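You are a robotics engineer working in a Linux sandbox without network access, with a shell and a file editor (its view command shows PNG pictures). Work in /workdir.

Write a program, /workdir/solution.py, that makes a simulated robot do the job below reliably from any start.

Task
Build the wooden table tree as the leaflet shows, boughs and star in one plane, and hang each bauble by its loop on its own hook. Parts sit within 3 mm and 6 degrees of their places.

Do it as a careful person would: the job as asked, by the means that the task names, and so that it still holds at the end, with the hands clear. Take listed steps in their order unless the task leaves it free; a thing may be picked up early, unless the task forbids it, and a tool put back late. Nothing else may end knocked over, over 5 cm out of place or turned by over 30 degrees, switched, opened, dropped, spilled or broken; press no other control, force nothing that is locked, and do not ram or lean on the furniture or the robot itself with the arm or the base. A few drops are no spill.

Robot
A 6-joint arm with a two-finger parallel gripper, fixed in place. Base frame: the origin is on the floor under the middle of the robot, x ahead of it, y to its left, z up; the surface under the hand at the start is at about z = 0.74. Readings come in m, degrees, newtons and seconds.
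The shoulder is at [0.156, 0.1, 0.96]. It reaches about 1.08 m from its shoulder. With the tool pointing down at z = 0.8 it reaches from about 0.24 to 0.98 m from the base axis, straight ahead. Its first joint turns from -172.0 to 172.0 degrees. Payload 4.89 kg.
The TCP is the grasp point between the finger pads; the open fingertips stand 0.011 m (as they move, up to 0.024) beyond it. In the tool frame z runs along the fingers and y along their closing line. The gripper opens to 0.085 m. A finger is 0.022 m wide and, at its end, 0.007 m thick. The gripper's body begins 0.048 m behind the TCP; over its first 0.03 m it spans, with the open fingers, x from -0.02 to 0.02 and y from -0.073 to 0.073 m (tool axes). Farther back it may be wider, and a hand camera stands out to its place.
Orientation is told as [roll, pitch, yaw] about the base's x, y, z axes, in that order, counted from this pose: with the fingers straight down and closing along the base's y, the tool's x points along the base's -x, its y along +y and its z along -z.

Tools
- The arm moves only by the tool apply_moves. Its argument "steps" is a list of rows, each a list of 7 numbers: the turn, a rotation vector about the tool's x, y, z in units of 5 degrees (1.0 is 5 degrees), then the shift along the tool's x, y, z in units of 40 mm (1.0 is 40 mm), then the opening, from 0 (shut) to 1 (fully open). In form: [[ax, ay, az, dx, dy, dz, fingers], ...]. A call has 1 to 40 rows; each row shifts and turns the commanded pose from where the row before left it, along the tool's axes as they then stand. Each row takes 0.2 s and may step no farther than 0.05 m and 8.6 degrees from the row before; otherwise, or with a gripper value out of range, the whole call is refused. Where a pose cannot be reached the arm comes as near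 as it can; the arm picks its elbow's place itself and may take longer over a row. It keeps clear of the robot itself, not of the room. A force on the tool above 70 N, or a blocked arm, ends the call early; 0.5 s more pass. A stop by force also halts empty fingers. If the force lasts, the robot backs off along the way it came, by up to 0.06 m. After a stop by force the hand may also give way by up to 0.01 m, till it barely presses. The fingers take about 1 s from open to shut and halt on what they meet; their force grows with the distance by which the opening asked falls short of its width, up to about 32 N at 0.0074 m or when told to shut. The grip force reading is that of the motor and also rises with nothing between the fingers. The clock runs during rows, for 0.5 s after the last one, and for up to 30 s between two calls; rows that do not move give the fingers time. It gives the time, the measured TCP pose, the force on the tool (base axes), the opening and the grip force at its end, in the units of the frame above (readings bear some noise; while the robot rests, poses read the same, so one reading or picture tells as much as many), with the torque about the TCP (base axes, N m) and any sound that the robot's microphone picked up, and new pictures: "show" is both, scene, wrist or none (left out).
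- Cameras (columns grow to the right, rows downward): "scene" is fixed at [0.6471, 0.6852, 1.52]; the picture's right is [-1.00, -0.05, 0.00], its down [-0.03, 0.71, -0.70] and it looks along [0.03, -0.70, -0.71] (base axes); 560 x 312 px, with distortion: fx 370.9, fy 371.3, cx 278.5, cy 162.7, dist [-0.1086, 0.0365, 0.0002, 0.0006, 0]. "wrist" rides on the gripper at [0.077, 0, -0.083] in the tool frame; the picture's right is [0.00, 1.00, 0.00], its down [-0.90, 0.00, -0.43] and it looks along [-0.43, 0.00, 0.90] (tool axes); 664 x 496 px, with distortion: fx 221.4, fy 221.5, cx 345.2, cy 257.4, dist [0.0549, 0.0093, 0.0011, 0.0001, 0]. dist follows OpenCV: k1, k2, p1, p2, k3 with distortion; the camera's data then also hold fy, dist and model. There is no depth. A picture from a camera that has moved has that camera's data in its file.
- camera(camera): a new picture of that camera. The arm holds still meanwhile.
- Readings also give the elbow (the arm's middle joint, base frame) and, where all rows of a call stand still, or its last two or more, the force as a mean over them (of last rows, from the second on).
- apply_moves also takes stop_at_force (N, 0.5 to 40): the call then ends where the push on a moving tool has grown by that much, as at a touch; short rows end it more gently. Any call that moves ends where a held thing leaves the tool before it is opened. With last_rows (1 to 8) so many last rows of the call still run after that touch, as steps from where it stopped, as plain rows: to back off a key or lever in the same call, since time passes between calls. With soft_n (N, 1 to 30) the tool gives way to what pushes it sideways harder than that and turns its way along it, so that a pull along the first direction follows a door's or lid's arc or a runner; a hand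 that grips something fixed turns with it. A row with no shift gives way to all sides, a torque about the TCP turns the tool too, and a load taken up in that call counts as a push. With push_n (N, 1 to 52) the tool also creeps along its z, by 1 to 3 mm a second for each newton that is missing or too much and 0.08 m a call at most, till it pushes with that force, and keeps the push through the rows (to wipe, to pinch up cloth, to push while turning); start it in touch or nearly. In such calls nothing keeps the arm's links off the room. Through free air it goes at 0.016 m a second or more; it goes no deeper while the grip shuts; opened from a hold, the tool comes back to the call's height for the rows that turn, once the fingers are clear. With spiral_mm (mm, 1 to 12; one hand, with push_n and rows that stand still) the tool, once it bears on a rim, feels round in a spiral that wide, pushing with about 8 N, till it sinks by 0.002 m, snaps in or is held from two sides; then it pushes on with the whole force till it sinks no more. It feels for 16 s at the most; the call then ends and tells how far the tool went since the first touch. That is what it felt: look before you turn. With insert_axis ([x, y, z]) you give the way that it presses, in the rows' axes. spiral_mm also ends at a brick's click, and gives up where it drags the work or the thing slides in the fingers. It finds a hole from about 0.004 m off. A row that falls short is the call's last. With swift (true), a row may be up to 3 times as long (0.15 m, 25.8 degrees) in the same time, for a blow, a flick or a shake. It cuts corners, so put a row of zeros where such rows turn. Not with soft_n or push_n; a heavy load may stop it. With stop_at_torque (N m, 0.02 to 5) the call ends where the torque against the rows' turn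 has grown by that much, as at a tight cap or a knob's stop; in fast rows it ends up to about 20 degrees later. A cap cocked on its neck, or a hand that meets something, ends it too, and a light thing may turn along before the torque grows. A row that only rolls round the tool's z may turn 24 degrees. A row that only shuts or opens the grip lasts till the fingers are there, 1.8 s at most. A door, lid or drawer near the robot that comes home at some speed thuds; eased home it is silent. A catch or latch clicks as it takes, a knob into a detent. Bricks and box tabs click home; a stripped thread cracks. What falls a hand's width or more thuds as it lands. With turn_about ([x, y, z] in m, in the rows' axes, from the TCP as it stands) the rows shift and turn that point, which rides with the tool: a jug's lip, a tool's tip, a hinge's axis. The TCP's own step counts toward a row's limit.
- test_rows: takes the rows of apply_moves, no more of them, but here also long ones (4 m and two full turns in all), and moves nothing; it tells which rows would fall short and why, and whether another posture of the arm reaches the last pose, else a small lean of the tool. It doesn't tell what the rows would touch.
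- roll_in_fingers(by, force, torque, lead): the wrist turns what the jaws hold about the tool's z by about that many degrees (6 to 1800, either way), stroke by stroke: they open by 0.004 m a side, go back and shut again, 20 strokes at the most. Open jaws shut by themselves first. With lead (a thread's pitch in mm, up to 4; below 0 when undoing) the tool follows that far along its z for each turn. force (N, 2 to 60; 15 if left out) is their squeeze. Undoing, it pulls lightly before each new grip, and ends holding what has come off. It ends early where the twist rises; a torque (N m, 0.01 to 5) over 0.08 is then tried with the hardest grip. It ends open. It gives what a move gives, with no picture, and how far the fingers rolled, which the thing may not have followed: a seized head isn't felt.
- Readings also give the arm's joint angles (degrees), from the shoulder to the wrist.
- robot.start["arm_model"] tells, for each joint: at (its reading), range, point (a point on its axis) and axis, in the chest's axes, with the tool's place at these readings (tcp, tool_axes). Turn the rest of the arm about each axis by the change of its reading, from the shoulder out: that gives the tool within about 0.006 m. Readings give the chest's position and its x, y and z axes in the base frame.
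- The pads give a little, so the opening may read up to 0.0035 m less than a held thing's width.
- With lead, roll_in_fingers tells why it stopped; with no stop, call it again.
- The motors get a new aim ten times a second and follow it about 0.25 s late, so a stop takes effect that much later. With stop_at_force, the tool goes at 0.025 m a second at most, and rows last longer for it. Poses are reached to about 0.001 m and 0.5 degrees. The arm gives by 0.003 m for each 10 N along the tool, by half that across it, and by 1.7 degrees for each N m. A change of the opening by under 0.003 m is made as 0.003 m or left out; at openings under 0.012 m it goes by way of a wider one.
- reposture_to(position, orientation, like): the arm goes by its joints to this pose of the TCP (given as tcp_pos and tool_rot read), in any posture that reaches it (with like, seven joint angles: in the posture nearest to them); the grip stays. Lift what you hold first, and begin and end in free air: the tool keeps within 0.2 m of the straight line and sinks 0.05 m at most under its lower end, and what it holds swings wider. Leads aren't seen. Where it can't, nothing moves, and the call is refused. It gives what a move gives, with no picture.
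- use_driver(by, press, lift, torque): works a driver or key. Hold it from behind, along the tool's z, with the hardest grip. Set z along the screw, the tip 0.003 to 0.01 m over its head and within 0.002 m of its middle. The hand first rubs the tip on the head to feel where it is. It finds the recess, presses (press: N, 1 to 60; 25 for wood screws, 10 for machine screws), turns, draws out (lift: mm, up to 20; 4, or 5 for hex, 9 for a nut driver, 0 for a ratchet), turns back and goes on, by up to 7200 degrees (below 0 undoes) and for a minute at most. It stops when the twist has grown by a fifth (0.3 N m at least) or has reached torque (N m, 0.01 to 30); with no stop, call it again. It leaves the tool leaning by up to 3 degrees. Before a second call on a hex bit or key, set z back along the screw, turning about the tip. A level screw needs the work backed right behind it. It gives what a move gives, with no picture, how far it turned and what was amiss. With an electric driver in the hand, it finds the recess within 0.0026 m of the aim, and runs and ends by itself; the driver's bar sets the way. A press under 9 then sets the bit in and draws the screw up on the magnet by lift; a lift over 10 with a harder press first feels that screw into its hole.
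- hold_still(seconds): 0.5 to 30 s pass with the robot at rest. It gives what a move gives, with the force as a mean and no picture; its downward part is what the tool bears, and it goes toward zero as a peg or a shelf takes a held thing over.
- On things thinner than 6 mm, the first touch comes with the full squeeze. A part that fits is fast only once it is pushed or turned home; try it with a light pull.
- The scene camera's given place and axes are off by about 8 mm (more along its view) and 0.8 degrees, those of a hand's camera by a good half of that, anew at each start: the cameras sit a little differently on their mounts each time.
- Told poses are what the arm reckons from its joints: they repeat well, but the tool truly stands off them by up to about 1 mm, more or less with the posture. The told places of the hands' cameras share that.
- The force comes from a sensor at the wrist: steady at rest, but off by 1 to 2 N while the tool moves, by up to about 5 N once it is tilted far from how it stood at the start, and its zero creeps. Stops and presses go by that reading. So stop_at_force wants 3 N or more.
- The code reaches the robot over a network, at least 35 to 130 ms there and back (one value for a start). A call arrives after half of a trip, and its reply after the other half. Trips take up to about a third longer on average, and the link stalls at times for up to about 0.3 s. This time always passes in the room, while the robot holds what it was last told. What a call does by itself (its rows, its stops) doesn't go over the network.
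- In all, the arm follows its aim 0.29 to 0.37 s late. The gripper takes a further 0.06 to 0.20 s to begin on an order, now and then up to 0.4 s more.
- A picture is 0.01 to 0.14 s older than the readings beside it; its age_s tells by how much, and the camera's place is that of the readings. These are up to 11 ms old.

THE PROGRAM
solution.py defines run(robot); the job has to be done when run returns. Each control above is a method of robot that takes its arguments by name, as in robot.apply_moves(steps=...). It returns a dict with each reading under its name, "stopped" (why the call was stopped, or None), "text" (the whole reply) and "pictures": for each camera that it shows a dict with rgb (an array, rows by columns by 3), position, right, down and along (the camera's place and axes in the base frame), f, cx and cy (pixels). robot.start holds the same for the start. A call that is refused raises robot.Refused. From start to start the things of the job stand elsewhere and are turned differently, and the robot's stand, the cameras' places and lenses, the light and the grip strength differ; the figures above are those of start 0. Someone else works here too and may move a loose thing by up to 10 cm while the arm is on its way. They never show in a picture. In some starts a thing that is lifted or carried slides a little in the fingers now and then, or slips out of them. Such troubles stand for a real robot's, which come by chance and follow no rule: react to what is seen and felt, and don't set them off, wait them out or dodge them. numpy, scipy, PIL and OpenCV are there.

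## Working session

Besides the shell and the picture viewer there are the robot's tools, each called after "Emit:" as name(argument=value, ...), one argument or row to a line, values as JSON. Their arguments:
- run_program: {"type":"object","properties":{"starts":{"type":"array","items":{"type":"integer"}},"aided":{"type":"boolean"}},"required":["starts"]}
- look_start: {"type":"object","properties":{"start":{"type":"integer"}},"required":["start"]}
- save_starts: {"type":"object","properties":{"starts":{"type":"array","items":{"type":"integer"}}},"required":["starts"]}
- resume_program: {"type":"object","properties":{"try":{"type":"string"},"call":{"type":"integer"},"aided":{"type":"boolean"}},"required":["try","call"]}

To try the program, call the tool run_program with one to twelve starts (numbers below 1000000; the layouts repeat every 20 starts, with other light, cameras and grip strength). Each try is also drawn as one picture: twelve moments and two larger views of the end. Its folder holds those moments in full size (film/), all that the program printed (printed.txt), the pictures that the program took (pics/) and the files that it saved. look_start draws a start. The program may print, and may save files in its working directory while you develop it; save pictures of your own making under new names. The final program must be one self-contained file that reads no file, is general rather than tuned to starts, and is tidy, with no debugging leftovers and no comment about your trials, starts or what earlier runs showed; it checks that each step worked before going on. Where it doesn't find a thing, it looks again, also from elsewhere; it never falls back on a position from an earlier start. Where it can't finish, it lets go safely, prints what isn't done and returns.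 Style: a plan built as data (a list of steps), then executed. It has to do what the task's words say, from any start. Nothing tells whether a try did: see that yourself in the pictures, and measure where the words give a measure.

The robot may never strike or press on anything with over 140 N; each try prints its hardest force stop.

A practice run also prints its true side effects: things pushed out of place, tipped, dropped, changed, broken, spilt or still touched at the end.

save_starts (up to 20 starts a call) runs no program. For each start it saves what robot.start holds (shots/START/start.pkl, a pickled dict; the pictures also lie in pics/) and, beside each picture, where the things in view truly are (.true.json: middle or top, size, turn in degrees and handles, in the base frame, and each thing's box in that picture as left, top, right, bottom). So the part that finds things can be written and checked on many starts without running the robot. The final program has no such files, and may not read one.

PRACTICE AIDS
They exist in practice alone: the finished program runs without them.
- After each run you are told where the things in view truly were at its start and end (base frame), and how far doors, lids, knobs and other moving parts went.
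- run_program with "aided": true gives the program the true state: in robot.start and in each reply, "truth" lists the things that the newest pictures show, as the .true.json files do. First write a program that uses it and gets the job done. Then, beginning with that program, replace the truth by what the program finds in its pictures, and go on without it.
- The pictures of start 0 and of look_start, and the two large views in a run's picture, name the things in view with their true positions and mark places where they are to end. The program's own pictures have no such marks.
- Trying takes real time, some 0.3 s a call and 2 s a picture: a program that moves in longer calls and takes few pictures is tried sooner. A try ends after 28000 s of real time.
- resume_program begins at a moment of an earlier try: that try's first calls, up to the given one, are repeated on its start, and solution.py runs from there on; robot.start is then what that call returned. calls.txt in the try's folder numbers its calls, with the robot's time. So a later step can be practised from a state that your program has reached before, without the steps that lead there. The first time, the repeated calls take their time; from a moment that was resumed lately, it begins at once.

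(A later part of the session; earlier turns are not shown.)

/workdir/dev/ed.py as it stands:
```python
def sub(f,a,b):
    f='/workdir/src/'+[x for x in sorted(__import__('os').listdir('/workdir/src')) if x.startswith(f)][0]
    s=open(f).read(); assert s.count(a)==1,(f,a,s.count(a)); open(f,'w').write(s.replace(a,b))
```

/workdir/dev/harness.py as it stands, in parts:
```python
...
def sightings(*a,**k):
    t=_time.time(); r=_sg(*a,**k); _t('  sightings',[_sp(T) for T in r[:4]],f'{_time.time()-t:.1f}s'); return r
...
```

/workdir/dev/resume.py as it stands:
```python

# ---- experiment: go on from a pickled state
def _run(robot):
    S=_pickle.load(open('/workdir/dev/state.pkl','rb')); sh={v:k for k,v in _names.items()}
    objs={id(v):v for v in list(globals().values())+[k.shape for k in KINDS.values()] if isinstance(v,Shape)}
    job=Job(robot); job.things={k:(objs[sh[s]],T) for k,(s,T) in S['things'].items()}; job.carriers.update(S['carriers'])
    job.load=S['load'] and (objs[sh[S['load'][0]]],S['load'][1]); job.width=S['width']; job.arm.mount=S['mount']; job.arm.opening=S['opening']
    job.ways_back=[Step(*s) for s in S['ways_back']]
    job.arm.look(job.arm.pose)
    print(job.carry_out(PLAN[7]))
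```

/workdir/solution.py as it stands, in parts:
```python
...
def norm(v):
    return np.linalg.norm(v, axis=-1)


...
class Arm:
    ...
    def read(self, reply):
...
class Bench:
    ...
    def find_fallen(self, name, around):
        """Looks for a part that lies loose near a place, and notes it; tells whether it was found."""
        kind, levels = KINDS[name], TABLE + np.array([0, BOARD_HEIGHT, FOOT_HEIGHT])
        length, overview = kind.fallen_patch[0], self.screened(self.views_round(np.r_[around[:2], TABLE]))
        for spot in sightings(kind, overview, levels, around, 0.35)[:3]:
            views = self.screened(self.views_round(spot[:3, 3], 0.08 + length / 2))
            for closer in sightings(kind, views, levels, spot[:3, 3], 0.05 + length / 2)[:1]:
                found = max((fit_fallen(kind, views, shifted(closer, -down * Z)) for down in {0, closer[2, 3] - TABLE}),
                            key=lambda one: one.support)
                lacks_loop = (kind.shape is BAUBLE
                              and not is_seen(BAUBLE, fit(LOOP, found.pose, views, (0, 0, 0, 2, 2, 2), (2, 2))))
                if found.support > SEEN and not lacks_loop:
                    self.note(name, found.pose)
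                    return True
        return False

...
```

```bash
cd /workdir && cut -c1-190 runs/045_start253/trace.txt | head -90
```

```text
    #1 t=511.8 3r {'show': 'wrist'} [ 169.3 -605.3  940.7] F[0.2, 0.6, 0.9] gap 0.0275   
  way hang silver bauble 1 None 0.3s
  way lay silver bauble 1 cost 6.22 lean 33 grip [2.88 1.53 5.93] att [12.  0.  0.] 0.2s
== lay silver bauble 1 after #1
  way lay silver bauble 1 cost 6.22 lean 33 grip [2.88 1.53 5.93] att [12.  0.  0.] 0.1s
    #2 t=522.6 40r {'show': 'wrist'} [  80.8 -433.4  856. ] F[-1.2, -0.2, 0.5] gap 0.0275   
  fit0 BAUBLE v1 sup 0.82 moved [ 0.3   1.   -0.63] [0.23 0.19 0.01] -> [5.6  0.62 4.27] yaw 179.83 up [-29.34 -10.17]
  fit1 BALL v1 sup 0.74 moved [ 0.46  0.96 -0.72] [-0.  0. -0.] -> [5.52 0.59 4.44] yaw 179.88 up [-29.2   -9.94]
  fit2 BAUBLE v1 sup 0.82 moved [0.09 0.07 0.03] [0.31 0.21 0.01] -> [5.42 0.66 4.45] yaw 179.83 up [-29.36 -10.24]
  load  [ 0.3   1.   -0.63] [0.23 0.19 0.01]
  way lay silver bauble 1 cost 6.22 lean 33 grip [2.56 0.55 6.57] att [12.  0.  0.] 0.1s
    #3 t=523.9 1r  [  81.1 -432.2  856. ] F[-1.9, 0.3, 0.4] gap 0.0275   
    #4 t=528.4 19r {'stop_at_force': 3.5} [  83.  -432.9  800.4] F[-1.6, 0.3, 0.2] gap 0.0275   
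    #5 t=531.2 12r {'stop_at_force': 3.5} [  81.3 -431.5  792.6] F[-1.8, -0.5, 1.0] gap 0.0275 stopped in row 11: the force on the tool changed by as much as was asked; the commanded pose no
== let_go silver bauble 1 after #5
    #6 t=532.5 2r  [  81.3 -431.5  792.6] F[-2.0, -0.2, 0.4] gap 0.0327   
    #7 t=534.9 8r {'show': 'wrist'} [ 112.7 -430.3  843.2] F[-1.7, 0.0, -0.2] gap 0.0327   
== seek silver bauble 1 after #7
== find_fallen silver bauble 1 after #7
    #8 t=538.2 13r {'show': 'wrist'} [ 136.7 -382.2 1015.4] F[-1.8, 0.3, -0.3] gap 0.0327   
    #9 t=540.4 7r {'show': 'wrist'} [ 157.1 -429.1 1014.6] F[-1.5, 1.0, 0.8] gap 0.0327   
    #10 t=543.4 11r {'show': 'wrist'} [ 111.4 -364.6 1014.6] F[-0.3, 0.6, 0.3] gap 0.0327   
  sightings ['[ 225.84 -638.35  776.  ] yaw 0.00 up [0. 0.]', '[ 144.84 -239.35  740.  ] yaw 0.00 up [0. 0.]', '[  33.84 -428.35  776.  ] yaw 0.00 up [0. 0.]', '[  87.84 -434.35  766.  ] yaw
    #11 t=549.5 17r {'show': 'wrist'} [ 211.8 -657.   933.7] F[-1.0, -0.2, 0.7] gap 0.0327   
    #12 t=552.8 12r {'show': 'wrist'} [ 228.9 -649.5  992.4] F[-0.3, -0.2, 0.8] gap 0.0327   
    #13 t=556.0 12r {'show': 'wrist'} [ 232.1 -641.9  879.7] F[-0.7, 0.6, 1.7] gap 0.0327   
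  sightings ['[ 200.84 -681.35  766.  ] yaw 0.00 up [0. 0.]'] 1.0s
  fit3 BALL v3 sup 0.45 moved [ 0.95 -1.56 -0.07] [0. 0. 0.] -> [ 213.79 -694.91  792.93] yaw 0.00 up [0. 0.]
  fit4 BAUBLE v3 sup 0.46 moved [-0.02  0.22  0.48] [-0.04  4.55  3.77] -> [ 213.93 -694.74  793.4 ] yaw 70.91 up [37.52 11.4 ]
  fit5 BALL v3 sup 0.54 moved [-1.02 -1.37  0.32] [0. 0. 0.] -> [ 187.82 -694.72  763.32] yaw 0.00 up [0. 0.]
  fit6 BAUBLE v3 sup 0.56 moved [-0.03 -0.13 -0.08] [ 0.13 -3.34 -0.38] -> [ 187.78 -694.78  763.18] yaw 110.64 up [53.12 20.  ]
  fit7 LOOP v3 sup 0.56 moved [ 0. -0. -0.] [-0.01 -0.15 -0.02] -> [ 187.78 -694.78  763.18] yaw 110.50 up [53.17 19.86]
    #14 t=584.9 35r {'show': 'wrist'} [ 163.  -232.2  842.8] F[-2.0, 0.2, 0.3] gap 0.0327   
  sightings ['[  83.84 -261.35  740.  ] yaw 0.00 up [0. 0.]', '[ 125.84 -243.35  766.  ] yaw 0.00 up [0. 0.]', '[ 167.84 -207.35  740.  ] yaw 0.00 up [0. 0.]'] 0.4s
  fit8 BALL v1 sup 0.58 moved [-0.42  0.47  0.29] [0. 0. 0.] -> [  79.42 -262.88  749.29] yaw 0.00 up [0. 0.]
  fit9 BAUBLE v1 sup 0.53 moved [0.   0.1  0.06] [-1.75 -2.53 -1.37] -> [  79.3  -262.88  749.3 ] yaw 112.76 up [-29.69  47.88]
  fit10 LOOP v1 sup 0.54 moved [ 0. -0.  0.] [-0.05 -0.06 -0.05] -> [  79.3  -262.88  749.3 ] yaw 112.54 up [-29.73  47.84]
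    #15 t=591.8 14r {'show': 'wrist'} [  28.5 -432.8  879.1] F[-1.3, 0.3, 0.6] gap 0.0327   
    #16 t=594.8 11r {'show': 'wrist'} [  27.3 -428.3  879.8] F[-1.2, -0.2, 0.6] gap 0.0327   
  sightings ['[  92.84 -432.35  766.  ] yaw 0.00 up [0. 0.]', '[  29.84 -429.35  776.  ] yaw 0.00 up [0. 0.]'] 1.0s
  fit11 BALL v2 sup 0.81 moved [ 0.61 -0.31  1.54] [0. 0. 0.] -> [  83.46 -432.67  776.54] yaw 0.00 up [0. 0.]
  fit12 BAUBLE v2 sup 0.72 moved [-0.02 -0.01  0.03] [ 0.42 -0.74  4.56] -> [  83.48 -432.65  776.56] yaw 174.82 up [10.41  7.32]
  fit13 BALL v2 sup 0.00 moved [0. 0. 0.] [0. 0. 0.] -> [  80.84 -444.35  743.  ] yaw 0.00 up [0. 0.]
  fit14 BAUBLE v2 sup 0.49 moved [ 0.07 -0.25 -0.15] [ 2.75  0.58 -0.79] -> [  81.   -444.26  742.76] yaw 119.49 up [ 9.88 25.39]
  fit15 LOOP v2 sup 0.55 moved [0. 0. 0.] [0.03 0.   0.08] -> [  83.48 -432.65  776.56] yaw 174.90 up [10.41  7.35]
  way hang silver bauble 1 cost 1.10 lean 30 grip [-4.75  1.26 18.27] att [  0.    12.56 179.56] 0.2s
== take silver bauble 1 after #16
  way hang silver bauble 1 cost 1.10 lean 30 grip [-4.75  1.26 18.27] att [  0.    12.56 179.56] 0.2s
    #17 t=608.4 8r {'show': 'wrist'} [  88.  -387.6  843.6] F[-1.9, -0.3, -0.3] gap 0.0416   
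    #18 t=609.9 4r {'show': 'wrist'} [  90.9 -431.1  843.2] F[-2.0, 0.5, -0.8] gap 0.0416   
  fit16 BAUBLE v2 sup 0.80 moved [ 0.31  0.09 -0.47] [ 4.51 -0.41  5.22] -> [  83.08 -432.78  776.17] yaw 179.98 up [10.87 11.74]
    #19 t=613.7 15r {'stop_at_force': 3.5, 'show': 'wrist'} [  91.1 -431.5  794.2] F[-1.6, 0.1, 0.2] gap 0.0416   
  fit17 BAUBLE v1 sup 0.92 moved [-0.22 -0.    0.38] [-0.07  0.61  0.76] -> [  83.37 -432.7   776.48] yaw -179.14 up [10.27 11.67]
  fit18 BAUBLE v3 sup 0.81 moved [-0.2  -0.03  0.29] [-0.01  0.08  0.56] -> [  83.33 -432.69  776.4 ] yaw -179.45 up [10.78 11.73]
    #20 t=615.6 2r  [  91.1 -431.5  793.8] F[-2.0, 0.4, 2.0] gap 0.0281   
    #21 t=617.5 6r  [  91.  -430.8  843.5] F[-1.7, 0.0, -0.7] gap 0.0281   
== hang silver bauble 1 after #21
  way hang silver bauble 1 cost 1.59 lean 29 grip [-4.14  2.53 18.84] att [-16.31 -22.86 169.19] 0.1s
    #22 t=625.8 34r {'show': 'wrist'} [ 155.4 -557.7  907.4] F[-0.3, 0.8, 0.6] gap 0.0281   
  fit19 BAUBLE v1 sup 0.85 moved [-0.7  -0.61  0.85] [ 3.98  0.41 -0.18] -> [ 5.78 -0.61 17.66] yaw -168.87 up [-25.01 -13.5 ]
  fit20 BALL v1 sup 0.80 moved [-0.59 -0.51  0.63] [-0.  0. -0.] -> [ 5.77 -0.5  17.89] yaw -169.02 up [-25.63  -9.59]
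  fit21 BAUBLE v1 sup 0.90 moved [-0.63 -0.11  0.45] [-2.83  0.42 -0.16] -> [ 6.16 -0.63 17.22] yaw -168.93 up [-24.98 -13.68]
  load  [-0.7  -0.61  0.85] [ 3.98  0.41 -0.18]
  fit22 medium bough v1 sup 0.92 moved [0.37 0.79 0.03] [ 0.01  0.18 -0.65] -> [ 272.71 -506.    892.85] yaw -164.31 up [-0.11 -0.26]
  way hang silver bauble 1 cost 3.10 lean 30 grip [-3.58  4.37 17.71] att [-15.75 -10.75 169.69] 0.2s
    #23 t=628.4 7r {'stop_at_force': 5.0, 'show': 'wrist'} [ 148.7 -537.3  897.8] F[0.1, 0.2, 0.9] gap 0.0281   
  fit23 BAUBLE v1 sup 0.67 moved [-0.37 -0.21  0.22] [ 0.46  0.09 -0.07] -> [ 6.05 -0.8  17.31] yaw -168.80 up [-24.97 -13.96]
  fit24 BALL v1 sup 0.69 moved [-0.31 -0.18  0.18] [ 0.  0. -0.] -> [ 6.02 -0.77 17.37] yaw -168.87 up [-25.01 -13.5 ]
  fit25 BAUBLE v1 sup 0.67 moved [-0.24 -0.04  0.15] [ 0.52  0.02 -0.11] -> [ 6.17 -0.8  17.13] yaw -168.75 up [-24.9 -14. ]
  load  [-0.37 -0.21  0.22] [ 0.46  0.09 -0.07]
    #24 t=632.4 15r {'stop_at_force': 3.5, 'show': 'wrist'} [ 180.3 -526.6  889.7] F[-0.5, 0.8, 0.2] gap 0.0281   
  fit26 BAUBLE v1 sup 0.78 moved [-0.24  0.04  0.3 ] [-0.09  0.14 -0.2 ] -> [ 6.12 -0.8  16.93] yaw -168.60 up [-25.11 -13.89]
  fit27 BALL v1 sup 0.80 moved [ 0.03 -0.09 -0.43] [ 0. -0. -0.] -> [ 6.24 -0.79 16.71] yaw -168.80 up [-24.97 -13.96]
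  fit28 BAUBLE v1 sup 0.75 moved [-0.12 -0.02  0.07] [ 0.06  0.08 -0.07] -> [ 6.31 -0.81 16.59] yaw -168.74 up [-25.03 -14.03]
  load  [-0.24  0.04  0.3 ] [-0.09  0.14 -0.2 ]
    #25 t=633.9 3r {'stop_at_force': 3.5} [ 181.1 -527.4  885.4] F[0.3, 0.3, 1.2] gap 0.0281   
== let_go silver bauble 1 after #25
    #26 t=635.2 2r  [ 181.1 -527.3  884.3] F[-0.3, 0.4, 1.1] gap 0.0424   
    #27 t=637.5 8r {'show': 'wrist'} [ 159.6 -515.1  940.1] F[-0.2, 0.8, -0.4] gap 0.0424   
  fit29 BAUBLE v1 sup 0.76 moved [ 0.25  0.27 -0.7 ] [ 0.58  0.87 -4.09] -> [ 183.88 -530.57  865.47] yaw 11.61 up [ 0.87 -0.62]
    #28 t=639.8 7r {'show': 'wrist'} [ 185.3 -586.3  966.6] F[0.1, 1.5, 0.1] gap 0.0424   
    #29 t=641.1 3r {'show': 'wrist'} [ 185.2 -586.2  966.6] F[0.3, 1.5, 0.3] gap 0.0424   
  fit30 BAUBLE v3 sup 0.76 moved [ 0.87  0.74 -0.97] [ 1.36 -0.55 -6.24] -> [ 184.35 -529.94  865.2 ] yaw 9.45 up [-0.35 -1.71]
  fit31 LOOP v6 sup 0.67 moved [-0.02 -0.09  0.02] [ 0.04  0.02 -1.57] -> [ 184.35 -530.03  865.22] yaw 7.88 up [-0.32 -1.74]
  twist silver bauble 1 -7.8 ok True views [27, 28, 29]
  squaring silver bauble 1 -7.8 [ -0.   0. -25.] 0.2s
    #30 t=642.8 3r  [ 156.  -533.   937.5] F[0.4, 0.8, 0.8] gap 0.0424   
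    #31 t=646.0 12r {'stop_at_force': 3.5} [ 180.8 -531.2  883.3] F[-0.6, 0.5, 1.1] gap 0.0421   
    #32 t=647.5 2r  [ 180.7 -531.2  883.2] F[0.3, 0.1, 1.5] gap 0.0281   
    #33 t=648.4 1r {'stop_at_force': 3.5} [ 181.  -530.3  883.8] F[-0.4, -0.2, 0.8] gap 0.0281   
```

```bash
cd /workdir && cat src/d_finding.py
```

```text
# ---------------------------------------------------------------- finding things on the table

CELL = 3 * MM


def background(values, most):
    """What is usual round each pixel, for values from 0 to the most."""
    return cv2.medianBlur(np.clip(values * 255 / most, 1, 255).astype(np.uint8), 61) * (most / 255)


def likeness(view, colour):
    """How much each pixel has of a colour, from 0 to 1."""
    red, green, blue = np.moveaxis(cv2.GaussianBlur(view.image, (0, 0), 0.8), 2, 0)
    total = red + green + blue + 30
    if colour == "dark":
        measure = (0.9 - total / background(total, 1020)) / 0.4
    elif colour == "brown":
        warmth, shade = (red - green) / total, np.clip((1.1 - total / background(total, 1020)) / 0.25, 0, 1)
        measure = np.minimum((warmth - background(warmth, 0.32)) / 0.04, 1) * shade * (red < 2.2 * green)
    elif colour == "silver":
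        measure = (blue / total - background(blue / total, 0.64)) / 0.05 * (blue < red + 10) * (green < red + 10)
    else:
        measure = {"green": (green - red + 0.02 * total) / 0.08, "red": (red - 1.8 * green) / 0.15,
                   "blue": (blue - red + 0.04 * total) / 0.12,
                   "gold": np.minimum(green - 1.8 * blue, 3 * green - 1.5 * red) / 0.1}[colour] / total
    return np.clip(measure, 0, 1).astype(np.float32)


def in_sight(view, height):
    """For each pixel, whether nothing known stands between the camera and this height."""
    pixels = np.stack(np.meshgrid(*(np.arange(2, side, 4) for side in view.size)), 2)
    clear = view.sees(view.at_height(pixels, height), border=0).reshape(pixels.shape[:2])
    return cv2.resize(cv2.erode(clear.astype(np.float32), np.ones((3, 3))), tuple(view.size))


def stencil(length, width, yaw):
    """Weighs what lies in a rectangle against what lies round it."""
    steps = np.arange(-round(length / 2 / CELL) - 6, round(length / 2 / CELL) + 7) * CELL
    cells = carry(upright((0, 0, 0), -yaw), np.dstack(np.meshgrid(steps, steps, [0])))
    along, across, _ = np.moveaxis(np.abs(cells), 2, 0)
    inside = (along <= length / 2) & (across <= width / 2)
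    beyond = np.maximum(along - length / 2, across - width / 2)
    around = (beyond > 4 * MM) & (beyond < 15 * MM)
    kernel = inside / inside.sum() - around / around.sum()
    if length > 3 * width:
        ends = around & (across <= width / 2)
        kernel -= 0.5 * ends / ends.sum()
    return kernel.astype(np.float32)


def spots(views, colour, heights, length, width, around, reach):
    """Where the views agree on a patch of this colour and size at these heights: (score, x, y, yaw), best first."""
    steps = np.arange(-reach, reach, CELL)
    x, y = np.meshgrid(around[0] + steps, around[1] + steps)
    total, count = np.zeros(x.shape, np.float32), np.zeros(x.shape, np.float32)
    for view in views:
        picture = np.dstack([likeness(view, colour), in_sight(view, min(heights))])
        for height in heights:
            points = np.dstack([x, y, np.full(x.shape, height)])
            like, clear = np.moveaxis(view.colours(view.project(points), picture, cv2.INTER_LINEAR), 2, 0)
            weight = clear * view.frames(points) / len(heights)
            total += like * weight
            count += weight
    plan = total / (count + 0.2)
    yaws = np.arange(0, 180, 6) if length > 1.5 * width else [0]
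    scores = np.array([cv2.filter2D(plan, -1, stencil(length, width, yaw)) for yaw in yaws])
    best = scores.max(0)
    peaks = np.argwhere((best >= cv2.dilate(best, np.ones((11, 11), np.uint8))) & (best > 0.08))
    return sorted(((best[i, j], x[i, j], y[i, j], yaws[scores[:, i, j].argmax()]) for i, j in peaks), reverse=True)


@dataclasses.dataclass(frozen=True)
class Kind:
    """A sort of part. It shows its colour at some heights over its origin, in a patch of some length and width."""
    shape: Shape
    colour: str
    heights: tuple
    patch: tuple
    turns: tuple = (0,)  # the yaws to try beside the patch's own
    period: int = 180  # the turn after which it looks the same
    width: float = 0.0  # between the fingers
    merit: float = 1.35  # what colour and edges must add up to
    slack: tuple = (5, 5, 0.3, 0, 0, 5)  # how far off it may stand once it has been found
    middle: float = 0.0  # the height of its middle over its origin
    fallen_patch: tuple = ()
    rests: tuple = ()  # how it may lie after a fall, a long patch along x: a tilt, and a spin about its own z


def find(kind, views, around, reach, level, tries=5, sure=True):
    """The likeliest thing of a kind standing at this level near a place, or None; sure: the camera is calibrated."""
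    best, best_merit = None, kind.merit
    patches = spots(views, kind.colour, level + np.array(kind.heights), *kind.patch, around, reach)
    for score, x, y, yaw in patches[:tries]:
        for turn in kind.turns:
            found = fit(kind.shape, upright((x, y, level), yaw + turn), views, (8, 8, 0 if sure else 6, 0, 0, 15))
            if found.support + score > best_merit:
                best, best_merit = found.pose, found.support + score
    return best


def sightings(kind, views, levels, around, reach):
    """Where a fallen thing of a kind may lie, best first: poses on the surface under it, with x along its patch."""
    found = [(score, upright((x, y, level), yaw)) for level in levels
             for score, x, y, yaw in spots(views, kind.colour, [level + 0.015], *kind.fallen_patch, around, reach)]
    distinct = []
    for score, T in sorted(found, key=lambda sighting: -sighting[0]):
        if score > 0.2 and all(apart(T, other)[0] > 0.05 for other in distinct):
            distinct.append(T)
    return distinct


def fit_fallen(kind, views, spot):
    """How a thing of a kind lies at a spot where it has been sighted."""
    shape, middle = kind.shape, shifted(spot, 0.015 * Z)
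    yaws = (0, 180) if kind.fallen_patch[0] > 1.5 * kind.fallen_patch[1] else range(0, 360, 12)
    lies = [pose(turn=tilt) @ pose(-kind.middle * Z, spin * Z) for tilt, spin in kind.rests]
    starts = [resting(shape, middle @ pose(turn=yaw * Z) @ lie, spot[2, 3]) for yaw in yaws for lie in lies]
    along = 12 + 0.2 * kind.fallen_patch[0] / MM
    spans = (np.arange(-along, along, 4), np.arange(-6, 7, 2), np.arange(-3, 16, 3),
             0, np.arange(-10, 11, 5), (-4, 0, 4))
    if shape.ball:
        balls = scan(BALL, [middle], views, (*[np.arange(-12, 13, 2)] * 3, 0, 0, 0))
        middle = best_fit(BALL, balls, views, (3, 3, 3, 0, 0, 0)).pose
        starts, spans = [shifted(T, (middle - T)[:3, 3]) for T in starts], np.zeros(6)
    starts = scan(shape, starts, views, spans, middle, 24)
    return best_fit(shape, starts, views, (2, 2, 2, 10, 10, 10), (4, 3, 2, 2), middle)


def find_leaflet(points, foot):
    """The middle of the leaflet's front edge, from spots in space of which most are print on it."""
    points = points[(np.abs(points[:, 2] - TABLE - 0.14) < 0.13) & (norm(points[:, :2] - foot[:2]) < 0.6)]
    setback = (points[:, 2] - TABLE) * math.tan(math.radians(LEAFLET_LEAN))
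    most, best = 30, None
    for yaw in range(360):
        ahead = points @ heading(yaw + 90) - setback
        near = np.abs(ahead[:, None] - ahead[::max(1, len(ahead) // 40)]) < 0.004
        if near.size and near.sum(0).max() > most:
            on = near[:, near.sum(0).argmax()]
            along = np.percentile(points[on] @ heading(yaw), (1, 99)).mean()
            most, best = on.sum(), upright(TABLE * Z, yaw) @ pose((along, ahead[on].mean(), 0))
    return best


def find_board(views, around, reach):
    """The board under which the coloured things stand as they are packed; the star is at its +y end."""
    seen = {colour: np.array(spots(views, colour, [TABLE + height], size, size, around, reach)[:10]).reshape(-1, 4)
            for colour, height, size in (("red", 0.036, 0.022), ("blue", 0.036, 0.022), ("gold", 0.07, 0.02))}
    slots = [(seen[colour], np.array([x, y, 0.0])) for colour, x, y in PACKING if colour in seen and len(seen[colour])]
    best, best_merit = None, 1.5
    for (seen_a, a), (seen_b, b) in itertools.combinations(slots, 2):
        for p, q in itertools.product(seen_a[:, 1:3], seen_b[:, 1:3]):
            if abs(norm(q - p) - norm(b - a)) < 0.008:
                board = upright((*p, TABLE), azimuth(q - p) - azimuth(b - a)) @ pose(-a)
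                merit = sum(np.max(them[:, 0] * np.exp(-(norm(them[:, 1:3] - carry(board, slot)[:2]) / 0.01) ** 2))
                            for them, slot in slots)
                if merit > best_merit:
                    best, best_merit = board, merit
    return None if best is None else fit(BOARD, best, views, (4, 4, 0, 0, 0, 3)).pose
```

```bash
cd /workdir && cat > /tmp/e2.py <<'EOF'
exec(open('dev/ed.py').read())
sub('h_', """        for spot in sightings(kind, overview, levels, around, 0.35)[:3]:
""", """        sighted = sightings(kind, overview, levels, around, 0.35)
        for spot in sorted(sighted, key=lambda T: norm(T[:2, 3] - around[:2]) > 0.03)[:4]:
""")
EOF
python /tmp/e2.py; awk 'length>120' src/*.py; cat src/*.py dev/harness.py dev/resume.py > solution.py; python -c "import ast;ast.parse(open('solution.py').read())"
```

```text
(no output)
```

Emit:
resume_program(
  try="044_start253",
  call=176,
)

```text
start 253: the program ran to its end; ended at 554 s after 13 calls; force stops 0; side effects: none; picture: runs/046_start253/film.png
truly, at the start (base frame, m): round tree foot middle [0.273, -0.503, 0.758], turned -162.0 degrees; stepped tree trunk middle [0.474, -0.698, 0.878], turned -168.0 degrees; tree star middle [0.054, -0.553, 0.802], turned 180.0 degrees; long fir bough middle [0.577, -0.542, 0.757], turned 97.0 degrees; looped red bauble middle [0.084, -0.376, 0.785], turned 180.0 degrees; looped red bauble middle [0.024, -0.376, 0.785], turned 180.0 degrees; medium fir bough middle [0.506, -0.512, 0.757], turned -95.0 degrees; looped silver bauble middle [0.084, -0.432, 0.785], turned 180.0 degrees; looped silver bauble middle [0.024, -0.432, 0.785], turned 180.0 degrees; short fir bough middle [0.424, -0.469,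 0.757], turned -102.0 degrees; looped blue bauble middle [0.084, -0.488, 0.785], turned 180.0 degrees; looped blue bauble middle [0.024, -0.488, 0.785], turned 180.0 degrees; dimpled bauble board middle [0.054, -0.461, 0.753], turned 180.0 degrees
truly, at the end (base frame, m): round tree foot middle [0.273, -0.505, 0.758], turned -163.0 degrees; stepped tree trunk middle [0.273, -0.505, 0.879], turned -164.0 degrees; tree star middle [0.273, -0.505, 1.026], turned 16.0 degrees; long fir bough middle [0.273, -0.505, 0.845], turned -163.0 degrees; looped red bauble middle [0.154, -0.541, 0.81], turned 16.0 degrees; medium fir bough middle [0.273, -0.505, 0.909], turned 16.0 degrees; looped silver bauble middle [0.084, -0.431, 0.785], turned -179.0 degrees; looped silver bauble middle [0.024, -0.432, 0.785], turned 180.0 degrees; short fir bough middle [0.273, -0.505, 0.973], turned 16.0 degrees; looped blue bauble middle [0.084, -0.488, 0.785], turned 180.0 degrees; looped blue bauble middle [0.024, -0.488, 0.785], turned 180.0 degrees; dimpled bauble board middle [0.054, -0.461, 0.753], turned 180.0 degrees; tree leaflet middle [0.167, -0.782, 0.873], turned 177.0 degrees
Setback: the silver bauble 1 cannot be reached.
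Setback: the silver bauble 1 cannot be reached.
Setback: the silver bauble 1 cannot be reached.
Setback: the silver bauble 1 cannot be reached.
Setback: the silver bauble 1 cannot be reached.
Setback: the silver bauble 1 cannot be reached.
Setback: the silver bauble 1 cannot be reached.
False
```

```bash
cd /workdir && cut -c1-220 runs/046_start253/trace.txt | sed -n 12,50p
```

```text
    #3 t=523.3 1r  [  82.  -431.9  857.1] F[-1.7, 0.2, 0.5] gap 0.0275   
    #4 t=528.0 20r {'stop_at_force': 3.5} [  81.6 -431.3  798.9] F[-1.9, 0.1, 0.6] gap 0.0275   
    #5 t=530.6 11r {'stop_at_force': 3.5} [  81.2 -431.2  792.5] F[-1.7, 0.0, 1.0] gap 0.0275 stopped in row 10: the force on the tool changed by as much as was asked; the commanded pose now lies on the row's line, as fa
== let_go silver bauble 1 after #5
    #6 t=531.9 2r  [  81.2 -431.2  792.5] F[-1.9, -0.2, 0.5] gap 0.0327   
    #7 t=534.2 8r {'show': 'wrist'} [ 112.5 -430.2  843.2] F[-1.7, -0.1, -0.5] gap 0.0327   
== seek silver bauble 1 after #7
== find_fallen silver bauble 1 after #7
    #8 t=537.5 13r {'show': 'wrist'} [ 137.  -382.1 1015.5] F[-0.9, 0.8, -0.5] gap 0.0327   
    #9 t=539.7 7r {'show': 'wrist'} [ 157.1 -428.5 1014.2] F[-1.3, 0.3, 0.1] gap 0.0327   
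    #10 t=542.6 11r {'show': 'wrist'} [ 110.5 -364.6 1015.3] F[-1.0, 0.3, 0.8] gap 0.0327   
  sightings ['[ 225.54 -638.37  776.  ] yaw 0.00 up [0. 0.]', '[  33.54 -428.37  776.  ] yaw 0.00 up [0. 0.]', '[ 198.54 -302.37  740.  ] yaw 0.00 up [0. 0.]', '[ 108.54 -650.37  766.  ] yaw 0.00 up [0. 0.]'] 1.1s
    #11 t=546.3 9r {'show': 'wrist'} [  82.3 -439.3  869.6] F[-1.3, 0.8, 0.5] gap 0.0327   
    #12 t=549.7 13r {'show': 'wrist'} [  81.2 -434.4  869.7] F[-1.5, 0.3, 0.4] gap 0.0327   
    #13 t=553.9 17r {'show': 'wrist'} [  85.1 -441.2  870. ] F[-0.4, 0.5, 0.5] gap 0.0327   
  sightings ['[  26.54 -429.37  776.  ] yaw 0.00 up [0. 0.]', '[  86.54 -432.37  766.  ] yaw 0.00 up [0. 0.]', '[  29.54 -495.37  776.  ] yaw 0.00 up [0. 0.]'] 1.0s
  fit3 BALL v3 sup 0.86 moved [-1.18 -1.35 -2.83] [0. 0. 0.] -> [  23.36 -432.72  776.17] yaw 0.00 up [0. 0.]
  fit4 BAUBLE v3 sup 0.73 moved [-0.02  0.06 -0.2 ] [-1.84  0.9   3.02] -> [  23.23 -432.78  776.02] yaw 87.37 up [18.66 15.92]
  fit5 BALL v3 sup 0.00 moved [0. 0. 0.] [0. 0. 0.] -> [  14.54 -441.37  743.  ] yaw 0.00 up [0. 0.]
  fit6 BAUBLE v3 sup 0.75 moved [ 0.    0.15 -0.23] [-1.72 -0.23 -0.47] -> [  14.75 -441.44  742.84] yaw -120.50 up [-23.13  -5.99]
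  fit7 LOOP v3 sup 0.69 moved [-0.  0.  0.] [-0.05 -0.05 -0.01] -> [  14.75 -441.44  742.84] yaw -120.53 up [-23.07  -5.98]
  way hang silver bauble 1 None 0.6s
  way lay silver bauble 1 None 1.1s
== take silver bauble 1 after #13
  way lay silver bauble 1 None 0.9s
!! take: the silver bauble 1 cannot be reached
  way hang silver bauble 1 None 0.6s
  way lay silver bauble 1 None 1.0s
== take silver bauble 1 after #13
  way lay silver bauble 1 None 0.9s
!! take: the silver bauble 1 cannot be reached
  way hang silver bauble 1 None 0.6s
  way lay silver bauble 1 None 0.9s
== take silver bauble 1 after #13
  way lay silver bauble 1 None 1.0s
!! take: the silver bauble 1 cannot be reached
  way hang silver bauble 1 None 0.6s
  way lay silver bauble 1 None 0.9s
== take silver bauble 1 after #13
```

```bash
cd /workdir && cat src/c_vision.py && sed -n 1,110p src/b_shapes.py
```

```text
# ---------------------------------------------------------------- pictures, and fitting shapes to them

GAMMA = 2.2


class View:
    """A picture with its camera; mount is the correction to the camera's told pose."""

    def __init__(self, picture, mount=None, tool=None, gap=None):
        self.image = picture["rgb"].astype(np.float32)
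        self.light = (self.image / 255) ** GAMMA
        self.size = np.array(self.image.shape[1::-1])
        u, _, vt = np.linalg.svd(np.array([picture[axis] for axis in ("right", "down", "along")], float).T)
        self.told = pose(picture["position"])
        self.told[:3, :3] = u @ vt
        self.camera = self.told if mount is None else self.told @ mount
        self.focal = np.array([picture["f"], picture.get("fy", picture["f"])], float)
        self.middle = np.array([picture["cx"], picture["cy"]], float)
        self.lens = np.array(picture.get("dist", np.zeros(5)), float)
        self.tool = tool
        self.blockers = [] if tool is None else [(hand_shape(round(gap, 3)), tool)]

    @property
    def eye(self):
        return self.camera[:3, 3]

    def edges(self):
        """For each pixel the squared colour slopes, from which the slope in any direction follows."""
        down, right = np.gradient(cv2.GaussianBlur(self.image, (0, 0), 0.7), axis=(0, 1))
        squares = np.dstack([(right * right).sum(2), (right * down).sum(2), (down * down).sum(2)])
        return cv2.GaussianBlur(squares, (0, 0), 0.8)

    def behind(self, *blockers):
        """This view with more (shape, pose) pairs in the way."""
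        view = copy.copy(self)
        view.blockers = self.blockers + list(blockers)
        return view

    def yellowness(self):
        """This view with only how yellow it is, in which gold wire stands out from print and shadows."""
        view = copy.copy(self)
        view.image = np.dstack([1.5 * (self.image[..., 1] - self.image[..., 2])] * 3)
        view.light = view.image / 255
        return view

    def from_tool(self):
        """This view in the tool frame."""
        view, back = copy.copy(self), inverse(self.tool)
        view.camera, view.blockers = back @ self.camera, [(shape, back @ T) for shape, T in self.blockers]
        return view

    def foreseen(self, tool, gap):
        """A view that tells what would be in sight with the hand at another pose and opening."""
        view = copy.copy(self)
        view.camera, view.tool = tool @ inverse(self.tool) @ self.camera, tool
        view.blockers = [(hand_shape(round(gap, 3)), tool)]
        return view

    def project(self, points):
        q = (np.asarray(points, float) - self.eye) @ self.camera[:3, :3]
        x, y = np.moveaxis(np.clip(q[..., :2] / np.maximum(q[..., 2:], 1e-6), -2, 2), -1, 0)
        k1, k2, p1, p2, k3 = self.lens
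        r = x * x + y * y
        gain = 1 + r * (k1 + r * (k2 + r * k3))
        bent = [x * gain + 2 * p1 * x * y + p2 * (r + 2 * x * x), y * gain + p1 * (r + 2 * y * y) + 2 * p2 * x * y]
        return np.stack(bent, -1) * self.focal + self.middle

    def rays(self, pixels):
        matrix = np.array([[self.focal[0], 0, self.middle[0]], [0, self.focal[1], self.middle[1]], [0, 0, 1]])
        flat = cv2.undistortPointsIter(np.asarray(pixels, float).reshape(-1, 1, 2), matrix, self.lens,
                                       None, None, (3, 30, 1e-7)).reshape(-1, 2)
        return unit(np.c_[flat, np.ones(len(flat))] @ self.camera[:3, :3].T)

    def at_height(self, pixels, z):
        rays = self.rays(pixels)
        return self.eye + rays * ((z - self.eye[2]) / np.minimum(rays[:, 2], -1e-3))[:, None]

    def frames(self, points, border=4):
        pixels = self.project(points)
        ahead = (np.asarray(points) - self.eye) @ self.camera[:3, 2] > 0.01
        return ahead & np.all((pixels >= border) & (pixels <= self.size - 1 - border), -1)

    def sees(self, points, border=4):
        seen = self.frames(points, border)
        for shape, T in self.blockers:
            back = inverse(T)
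            seen[seen] = ~shape.hides(carry(back, points[seen]), carry(back, self.eye))
        return seen

    def colours(self, pixels, image=None, how=cv2.INTER_CUBIC):
        """The colours at an array of pixels, rows by columns by 2."""
        grid = np.clip(pixels, -10, 5000).astype(np.float32)
        return cv2.remap(self.image if image is None else image, grid[..., 0], grid[..., 1], how,
                         borderMode=cv2.BORDER_REPLICATE)


def marks_in_sight(view, shape, T):
    """The shape's marks that the view shows clear of each other: indices, pixels, normals and weights."""
    points = carry(T, shape.points)
    index = np.flatnonzero(view.sees(points) & ~shape.hides(shape.points, carry(inverse(T), view.eye)))
    pixels = view.project(points[index])
    along = view.project(points[index] + shape.tangents[index] @ T[:3, :3].T * MM) - pixels
    normals = unit(along[:, ::-1] * (1, -1))
    keep = norm(along) > 0.15
    if len(index) > 1:
        i, j = cKDTree(pixels).query_pairs(5.0, output_type="ndarray").T
        gap = np.abs(np.sum((pixels[i] - pixels[j]) * normals[i], 1))
        crowded = ((shape.lines[index[i]] != shape.lines[index[j]]) & (gap > 0.6) & (gap < 2.6)
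                   & (np.abs(np.sum(normals[i] * normals[j], 1)) > 0.9))
        keep[i[crowded]] = keep[j[crowded]] = False
    return index[keep], pixels[keep], normals[keep], np.minimum(norm(along)[keep], 1.0)


def contrast(view, image, pixels, normals, widths, offsets):
    """At these offsets across each mark: the size of the colour step, or how a wire of that half width stands out."""
    spots = pixels[:, None] + offsets[..., None] * normals[:, None]
    along = normals[:, None, ::-1] * (1, -1)

    def band(across):
        centre = spots + across[:, None, None] * normals[:, None]
        return sum(view.colours(centre + k * along, image) for k in (-1, 0, 1)) / 3

    wire = widths > 0
    half = np.where(wire, widths + 1.3, 0.6)
    left, right = band(-half), band(half)
    size = norm(right - left)
    if wire.any():
        core = (band(widths * 0.5) + band(-widths * 0.5)) / 2
        size[wire] = np.sqrt(np.maximum(np.sum((core - left) * (core - right), 2), 0))[wire]
    return size


def find_edges(view, pixels, normals, widths, reach):
    """The offset and strength of the likeliest edge near each mark.

    It is placed in linear light, because there the lens's blur does not shift it to the dark side.
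    """
    offsets = np.arange(-reach - 0.5, reach + 0.51, 0.5)
    size = contrast(view, view.image, pixels, normals, widths, offsets[None])
    middle = size[:, 1:-1]
    peaks = (middle >= size[:, :-2]) & (middle >= size[:, 2:])
    merit = peaks * np.sqrt(middle) * np.exp(-0.5 * (offsets[1:-1] / reach) ** 2)
    rows, best = np.arange(len(pixels)), merit.argmax(1) + 1
    near = offsets[best, None] + np.arange(-3, 4) * 0.5
    linear = contrast(view, view.light, pixels, normals, widths, near)
    top = linear[:, 1:-1].argmax(1) + 1
    a, b, c = (linear[rows, top + k] for k in (-1, 0, 1))
    fine = np.clip(0.5 * (a - c) / np.minimum(a - 2 * b + c, -1e-9), -1, 1)
    return near[rows, top] + 0.5 * fine, np.where(merit.max(1) > 0, size[rows, best], 0)


@dataclasses.dataclass
class Fit:
    """A fitted pose, and the share of marks that the pictures bear out."""
    pose: np.ndarray
    support: float = 0.0


def matches(view, shape, T, reach):
    """Marks of the shape, where the view shows them, the normals there, weights, and whether each is distinct."""
    shape = shape.seen_from(carry(inverse(T), view.eye))
    index, pixels, normals, weights = marks_in_sight(view, shape, T)
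    if len(index) == 0:
        return None
    widths = shape.radii[index] * view.focal[0] / norm(carry(T, shape.points[index]) - view.eye)
    offsets, strength = find_edges(view, pixels, normals, widths, reach)
    trust = weights * strength ** 2 / (strength ** 2 + 12.0 ** 2) * np.where(widths > 0, 0.3, 1.0)
    return (shape.points[index], pixels + offsets[:, None] * normals, normals, trust,
            weights * shape.says(index), strength > 5)


def fit(shape, T, views, slack, reaches=(6, 4, 3, 2, 2), about=None):
    """Moves a pose till the shape's marks lie on the pictures' edges.

    slack tells how far it may be off: mm along and degrees about the axes of a frame, by default the shape's own.
    """
    slack = np.array(slack, float)
    free = np.flatnonzero(slack)
    frame = T if about is None else about
    local = inverse(frame) @ T

    def moved(x):
        step = np.zeros(6)
        step[free] = x
        return frame @ pose(step[:3] * MM, step[3:]) @ local

    def misses(x):
        now = moved(x)
        return np.concatenate([np.sum((view.project(carry(now, m[0])) - m[1]) * m[2], 1) for view, m in found])

    x = np.zeros(len(free))
    for reach in reaches:
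        found = [(view, m) for view in views if (m := matches(view, shape, moved(x), reach))]
        if sum(len(m[0]) for _, m in found) < 8:
            return Fit(T)
        trust, weights, distinct = (np.concatenate([m[k] for _, m in found]) for k in (3, 4, 5))
        miss = misses(x)
        slopes = np.stack([(misses(x + 0.01 * e) - miss) / 0.01 for e in np.eye(len(free))], 1)
        step = np.zeros(len(free))
        for scale in np.geomspace(reach * 0.6, reach * 0.25, 6):
            weight = trust / (1 + ((miss + slopes @ step) / scale) ** 2) ** 2
            stiffness = slopes.T @ (slopes * weight[:, None]) + np.diag(slack[free] ** -2.0)
            step = -np.linalg.solve(stiffness, slopes.T @ (weight * miss) + x / slack[free] ** 2)
        x = x + step
    return Fit(moved(x), np.average(distinct & (np.abs(misses(x)) < 0.8), weights=weights))


def best_fit(shape, starts, *arguments, merit=lambda found: found.support, **options):
    return max((fit(shape, T, *arguments, **options) for T in starts), key=merit)


def scan(shape, starts, views, spans, about=None, count=8):
    """From grids of poses round the starts, those where the marks lie best on edges; spans is ordered like a slack."""
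    grid = np.stack(np.meshgrid(*(np.atleast_1d(span) for span in spans), indexing="ij"), -1)
    steps = np.tile(np.eye(4), (grid[..., 0].size, 1, 1))
    steps[:, :3, :3] = Rotation.from_rotvec(grid.reshape(-1, 6)[:, 3:], degrees=True).as_matrix()
    steps[:, :3, 3] = grid.reshape(-1, 6)[:, :3] * MM
    peaks = []
    for T in starts:
        frame = T if about is None else about
        poses, scores = frame @ steps @ inverse(frame) @ T, np.zeros(len(steps))
        for view in views:
            outline = shape.seen_from(carry(inverse(T), view.eye))
            index, _, normals, weights = (column[::2] for column in marks_in_sight(view, outline, T))
            if len(index):
                points = (poses[:, :3, :3] @ outline.points[index].T + poses[:, :3, 3:]).swapaxes(1, 2)
                tensor = view.colours(view.project(points), view.edges, cv2.INTER_LINEAR)
                x, y = normals.T
                slope = np.sqrt(np.abs(np.sum(tensor * np.c_[x * x, 2 * x * y, y * y], 2)))
                scores += (slope / (slope + 5) - 0.35) @ (weights * outline.says(index))
        tops = scores >= maximum_filter(scores.reshape(grid.shape[:-1]), 3).ravel()
        peaks += zip(scores[tops], poses[tops])
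    return [T for _, T in heapq.nlargest(count, peaks, key=lambda peak: peak[0])]

# ---------------------------------------------------------------- the parts' shapes
# A part's origin is the middle of its underside (a bauble's: of its ball), z is up, x is lengthwise.

class Shape:
    """Marks along the edges and wires one can see, convex solids that hide them, and boxes to keep clear of.

    It is put together in mm.
    """

    def __init__(self, ball=0.0):
        self.ball, self.solids, self.bulk = ball, [], []
        self.points, self.tangents = np.zeros((0, 3)), np.zeros((0, 3))
        self.radii, self.lines = np.zeros(0), np.zeros(0, int)

    def solid(self, corners):
        self.solids.append(np.unique(ConvexHull(np.array(corners) * MM).equations.round(7), axis=0))
        return self

    def block(self, xs, ys, zs, turn=(0, 0, 0)):
        spans = np.array([xs, ys, zs]) * MM
        self.bulk.append((pose(turn=turn) @ pose(spans.mean(1)), np.ptp(spans, axis=1) / 2))
        return self

    def marks(self, points, tangents, radius=0.0):
        self.lines = np.r_[self.lines, np.full(len(points), len(self.points))]
        self.points = np.r_[self.points, points * MM]
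        self.tangents = np.r_[self.tangents, unit(tangents)]
        self.radii = np.r_[self.radii, np.full(len(points), radius * MM)]
        return self

    def line(self, *corners, radius=0.0, spacing=2.0):
        for a, b in zip(np.array(corners[:-1], float), np.array(corners[1:], float)):
            count = max(2, round(norm(b - a) / spacing))
            shares = (np.arange(count)[:, None] + 1) / (count + 1)
            self.marks(a + shares * (b - a), np.tile(b - a, (count, 1)), radius)
        return self

    def square(self, width, z, depth=None, spacing=2.0):
        x, y = width / 2, (depth or width) / 2
        return self.line((x, y, z), (-x, y, z), (-x, -y, z), (x, -y, z), (x, y, z), spacing=spacing)

    def box(self, width, depth, low, high, spacing=2.0):
        feet = list(itertools.product((-width / 2, width / 2), (-depth / 2, depth / 2)))
        for x, y in feet:
            self.line((x, y, low), (x, y, high), spacing=spacing)
        self.square(width, high, depth, spacing).block((-width / 2, width / 2), (-depth / 2, depth / 2), (low, high))
        return self.solid([(x, y, z) for x, y in feet for z in (low, high)])

    def slab(self, outline, pieces, thickness, creases):
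        """An outline in x and z, cut from a plank; pieces list the corners of its convex parts."""
        sides = (-thickness / 2, thickness / 2)
        for y in sides:
            self.line(*[(x, y, z) for x, z in outline + outline[:1]])
        for i in creases:
            self.line(*[(outline[i][0], y, outline[i][1]) for y in sides])
        for piece in pieces:
            self.solid([(outline[i][0], y, outline[i][1]) for i in piece for y in sides])
        return self

    def seen_from(self, eye):
        """The shape with marks round the outline of its ball, if it has one."""
        if not self.ball:
            return self
        towards, share = unit(eye), min(self.ball / norm(eye), 0.9)
        ring = circle(1, 40) @ np.linalg.svd(towards[None])[2][1:]
        outline = self.ball / MM * (share * towards + math.sqrt(1 - share ** 2) * ring)
        return copy.copy(self).marks(outline, np.cross(towards, ring))

    def says(self, index):
        """How much each of these marks has to say; those on one long line mostly repeat each other."""
        return np.bincount(self.lines[index])[self.lines[index]] ** -0.5

    def hides(self, points, eye):
        """Which of these points are out of sight from the eye, all in the shape's own frame."""
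        hidden = np.zeros(len(points), bool)
        for planes in self.solids:
            out = points @ planes[:, :3].T + planes[:, 3] + 0.05 * MM
            rate = (eye - points) @ planes[:, :3].T
            cut = -out / np.where(np.abs(rate) < 1e-12, 1e-12, rate)
            enter = np.where(rate < 0, cut, 0).max(1)
            leave = np.where(rate >= 0, cut, 1).min(1)
            hidden |= np.maximum(enter, 0) < np.minimum(leave, 1)
        return hidden


def joined(parts):
    """One shape with the marks and solids of these (shape, pose) pairs."""
    whole = Shape()
    for shape, T in parts:
        whole.lines = np.r_[whole.lines, shape.lines + len(whole.points)]
        whole.points = np.r_[whole.points, carry(T, shape.points)]
        whole.tangents = np.r_[whole.tangents, shape.tangents @ T[:3, :3].T]
        whole.radii = np.r_[whole.radii, shape.radii]
        whole.solids += [planes @ inverse(T) for planes in shape.solids]
    return whole


def resting(shape, T, level):
    """The pose moved up or down till the shape rests at a level."""
    lowest = min(carry(T, shape.points)[:, 2].min(), T[2, 3] - shape.ball if shape.ball else math.inf)
    return shifted(T, (level - lowest) * Z)


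BEVEL = 0.3  # mm by which broken edges make a wooden part look narrower
FOOT_HEIGHT, FOOT_FLOOR = 36 * MM, 6 * MM
TRUNK_STEPS = ((20, 0, 82), (16, 82, 146), (12, 146, 210), (8, 210, 266))  # width, from, to in mm
TRUNK_HEIGHT, HOLDER_HEIGHT, HOLDER_FLOOR = 266 * MM, 30 * MM, 5 * MM
BOUGH_HEIGHT, BOUGH_WIDTH = 34 * MM, 24 * MM
STAR_SPAN, STAR_ARMS = 56.6 * MM, 52.4 * MM  # across the tips of its arms, and how high they are
```

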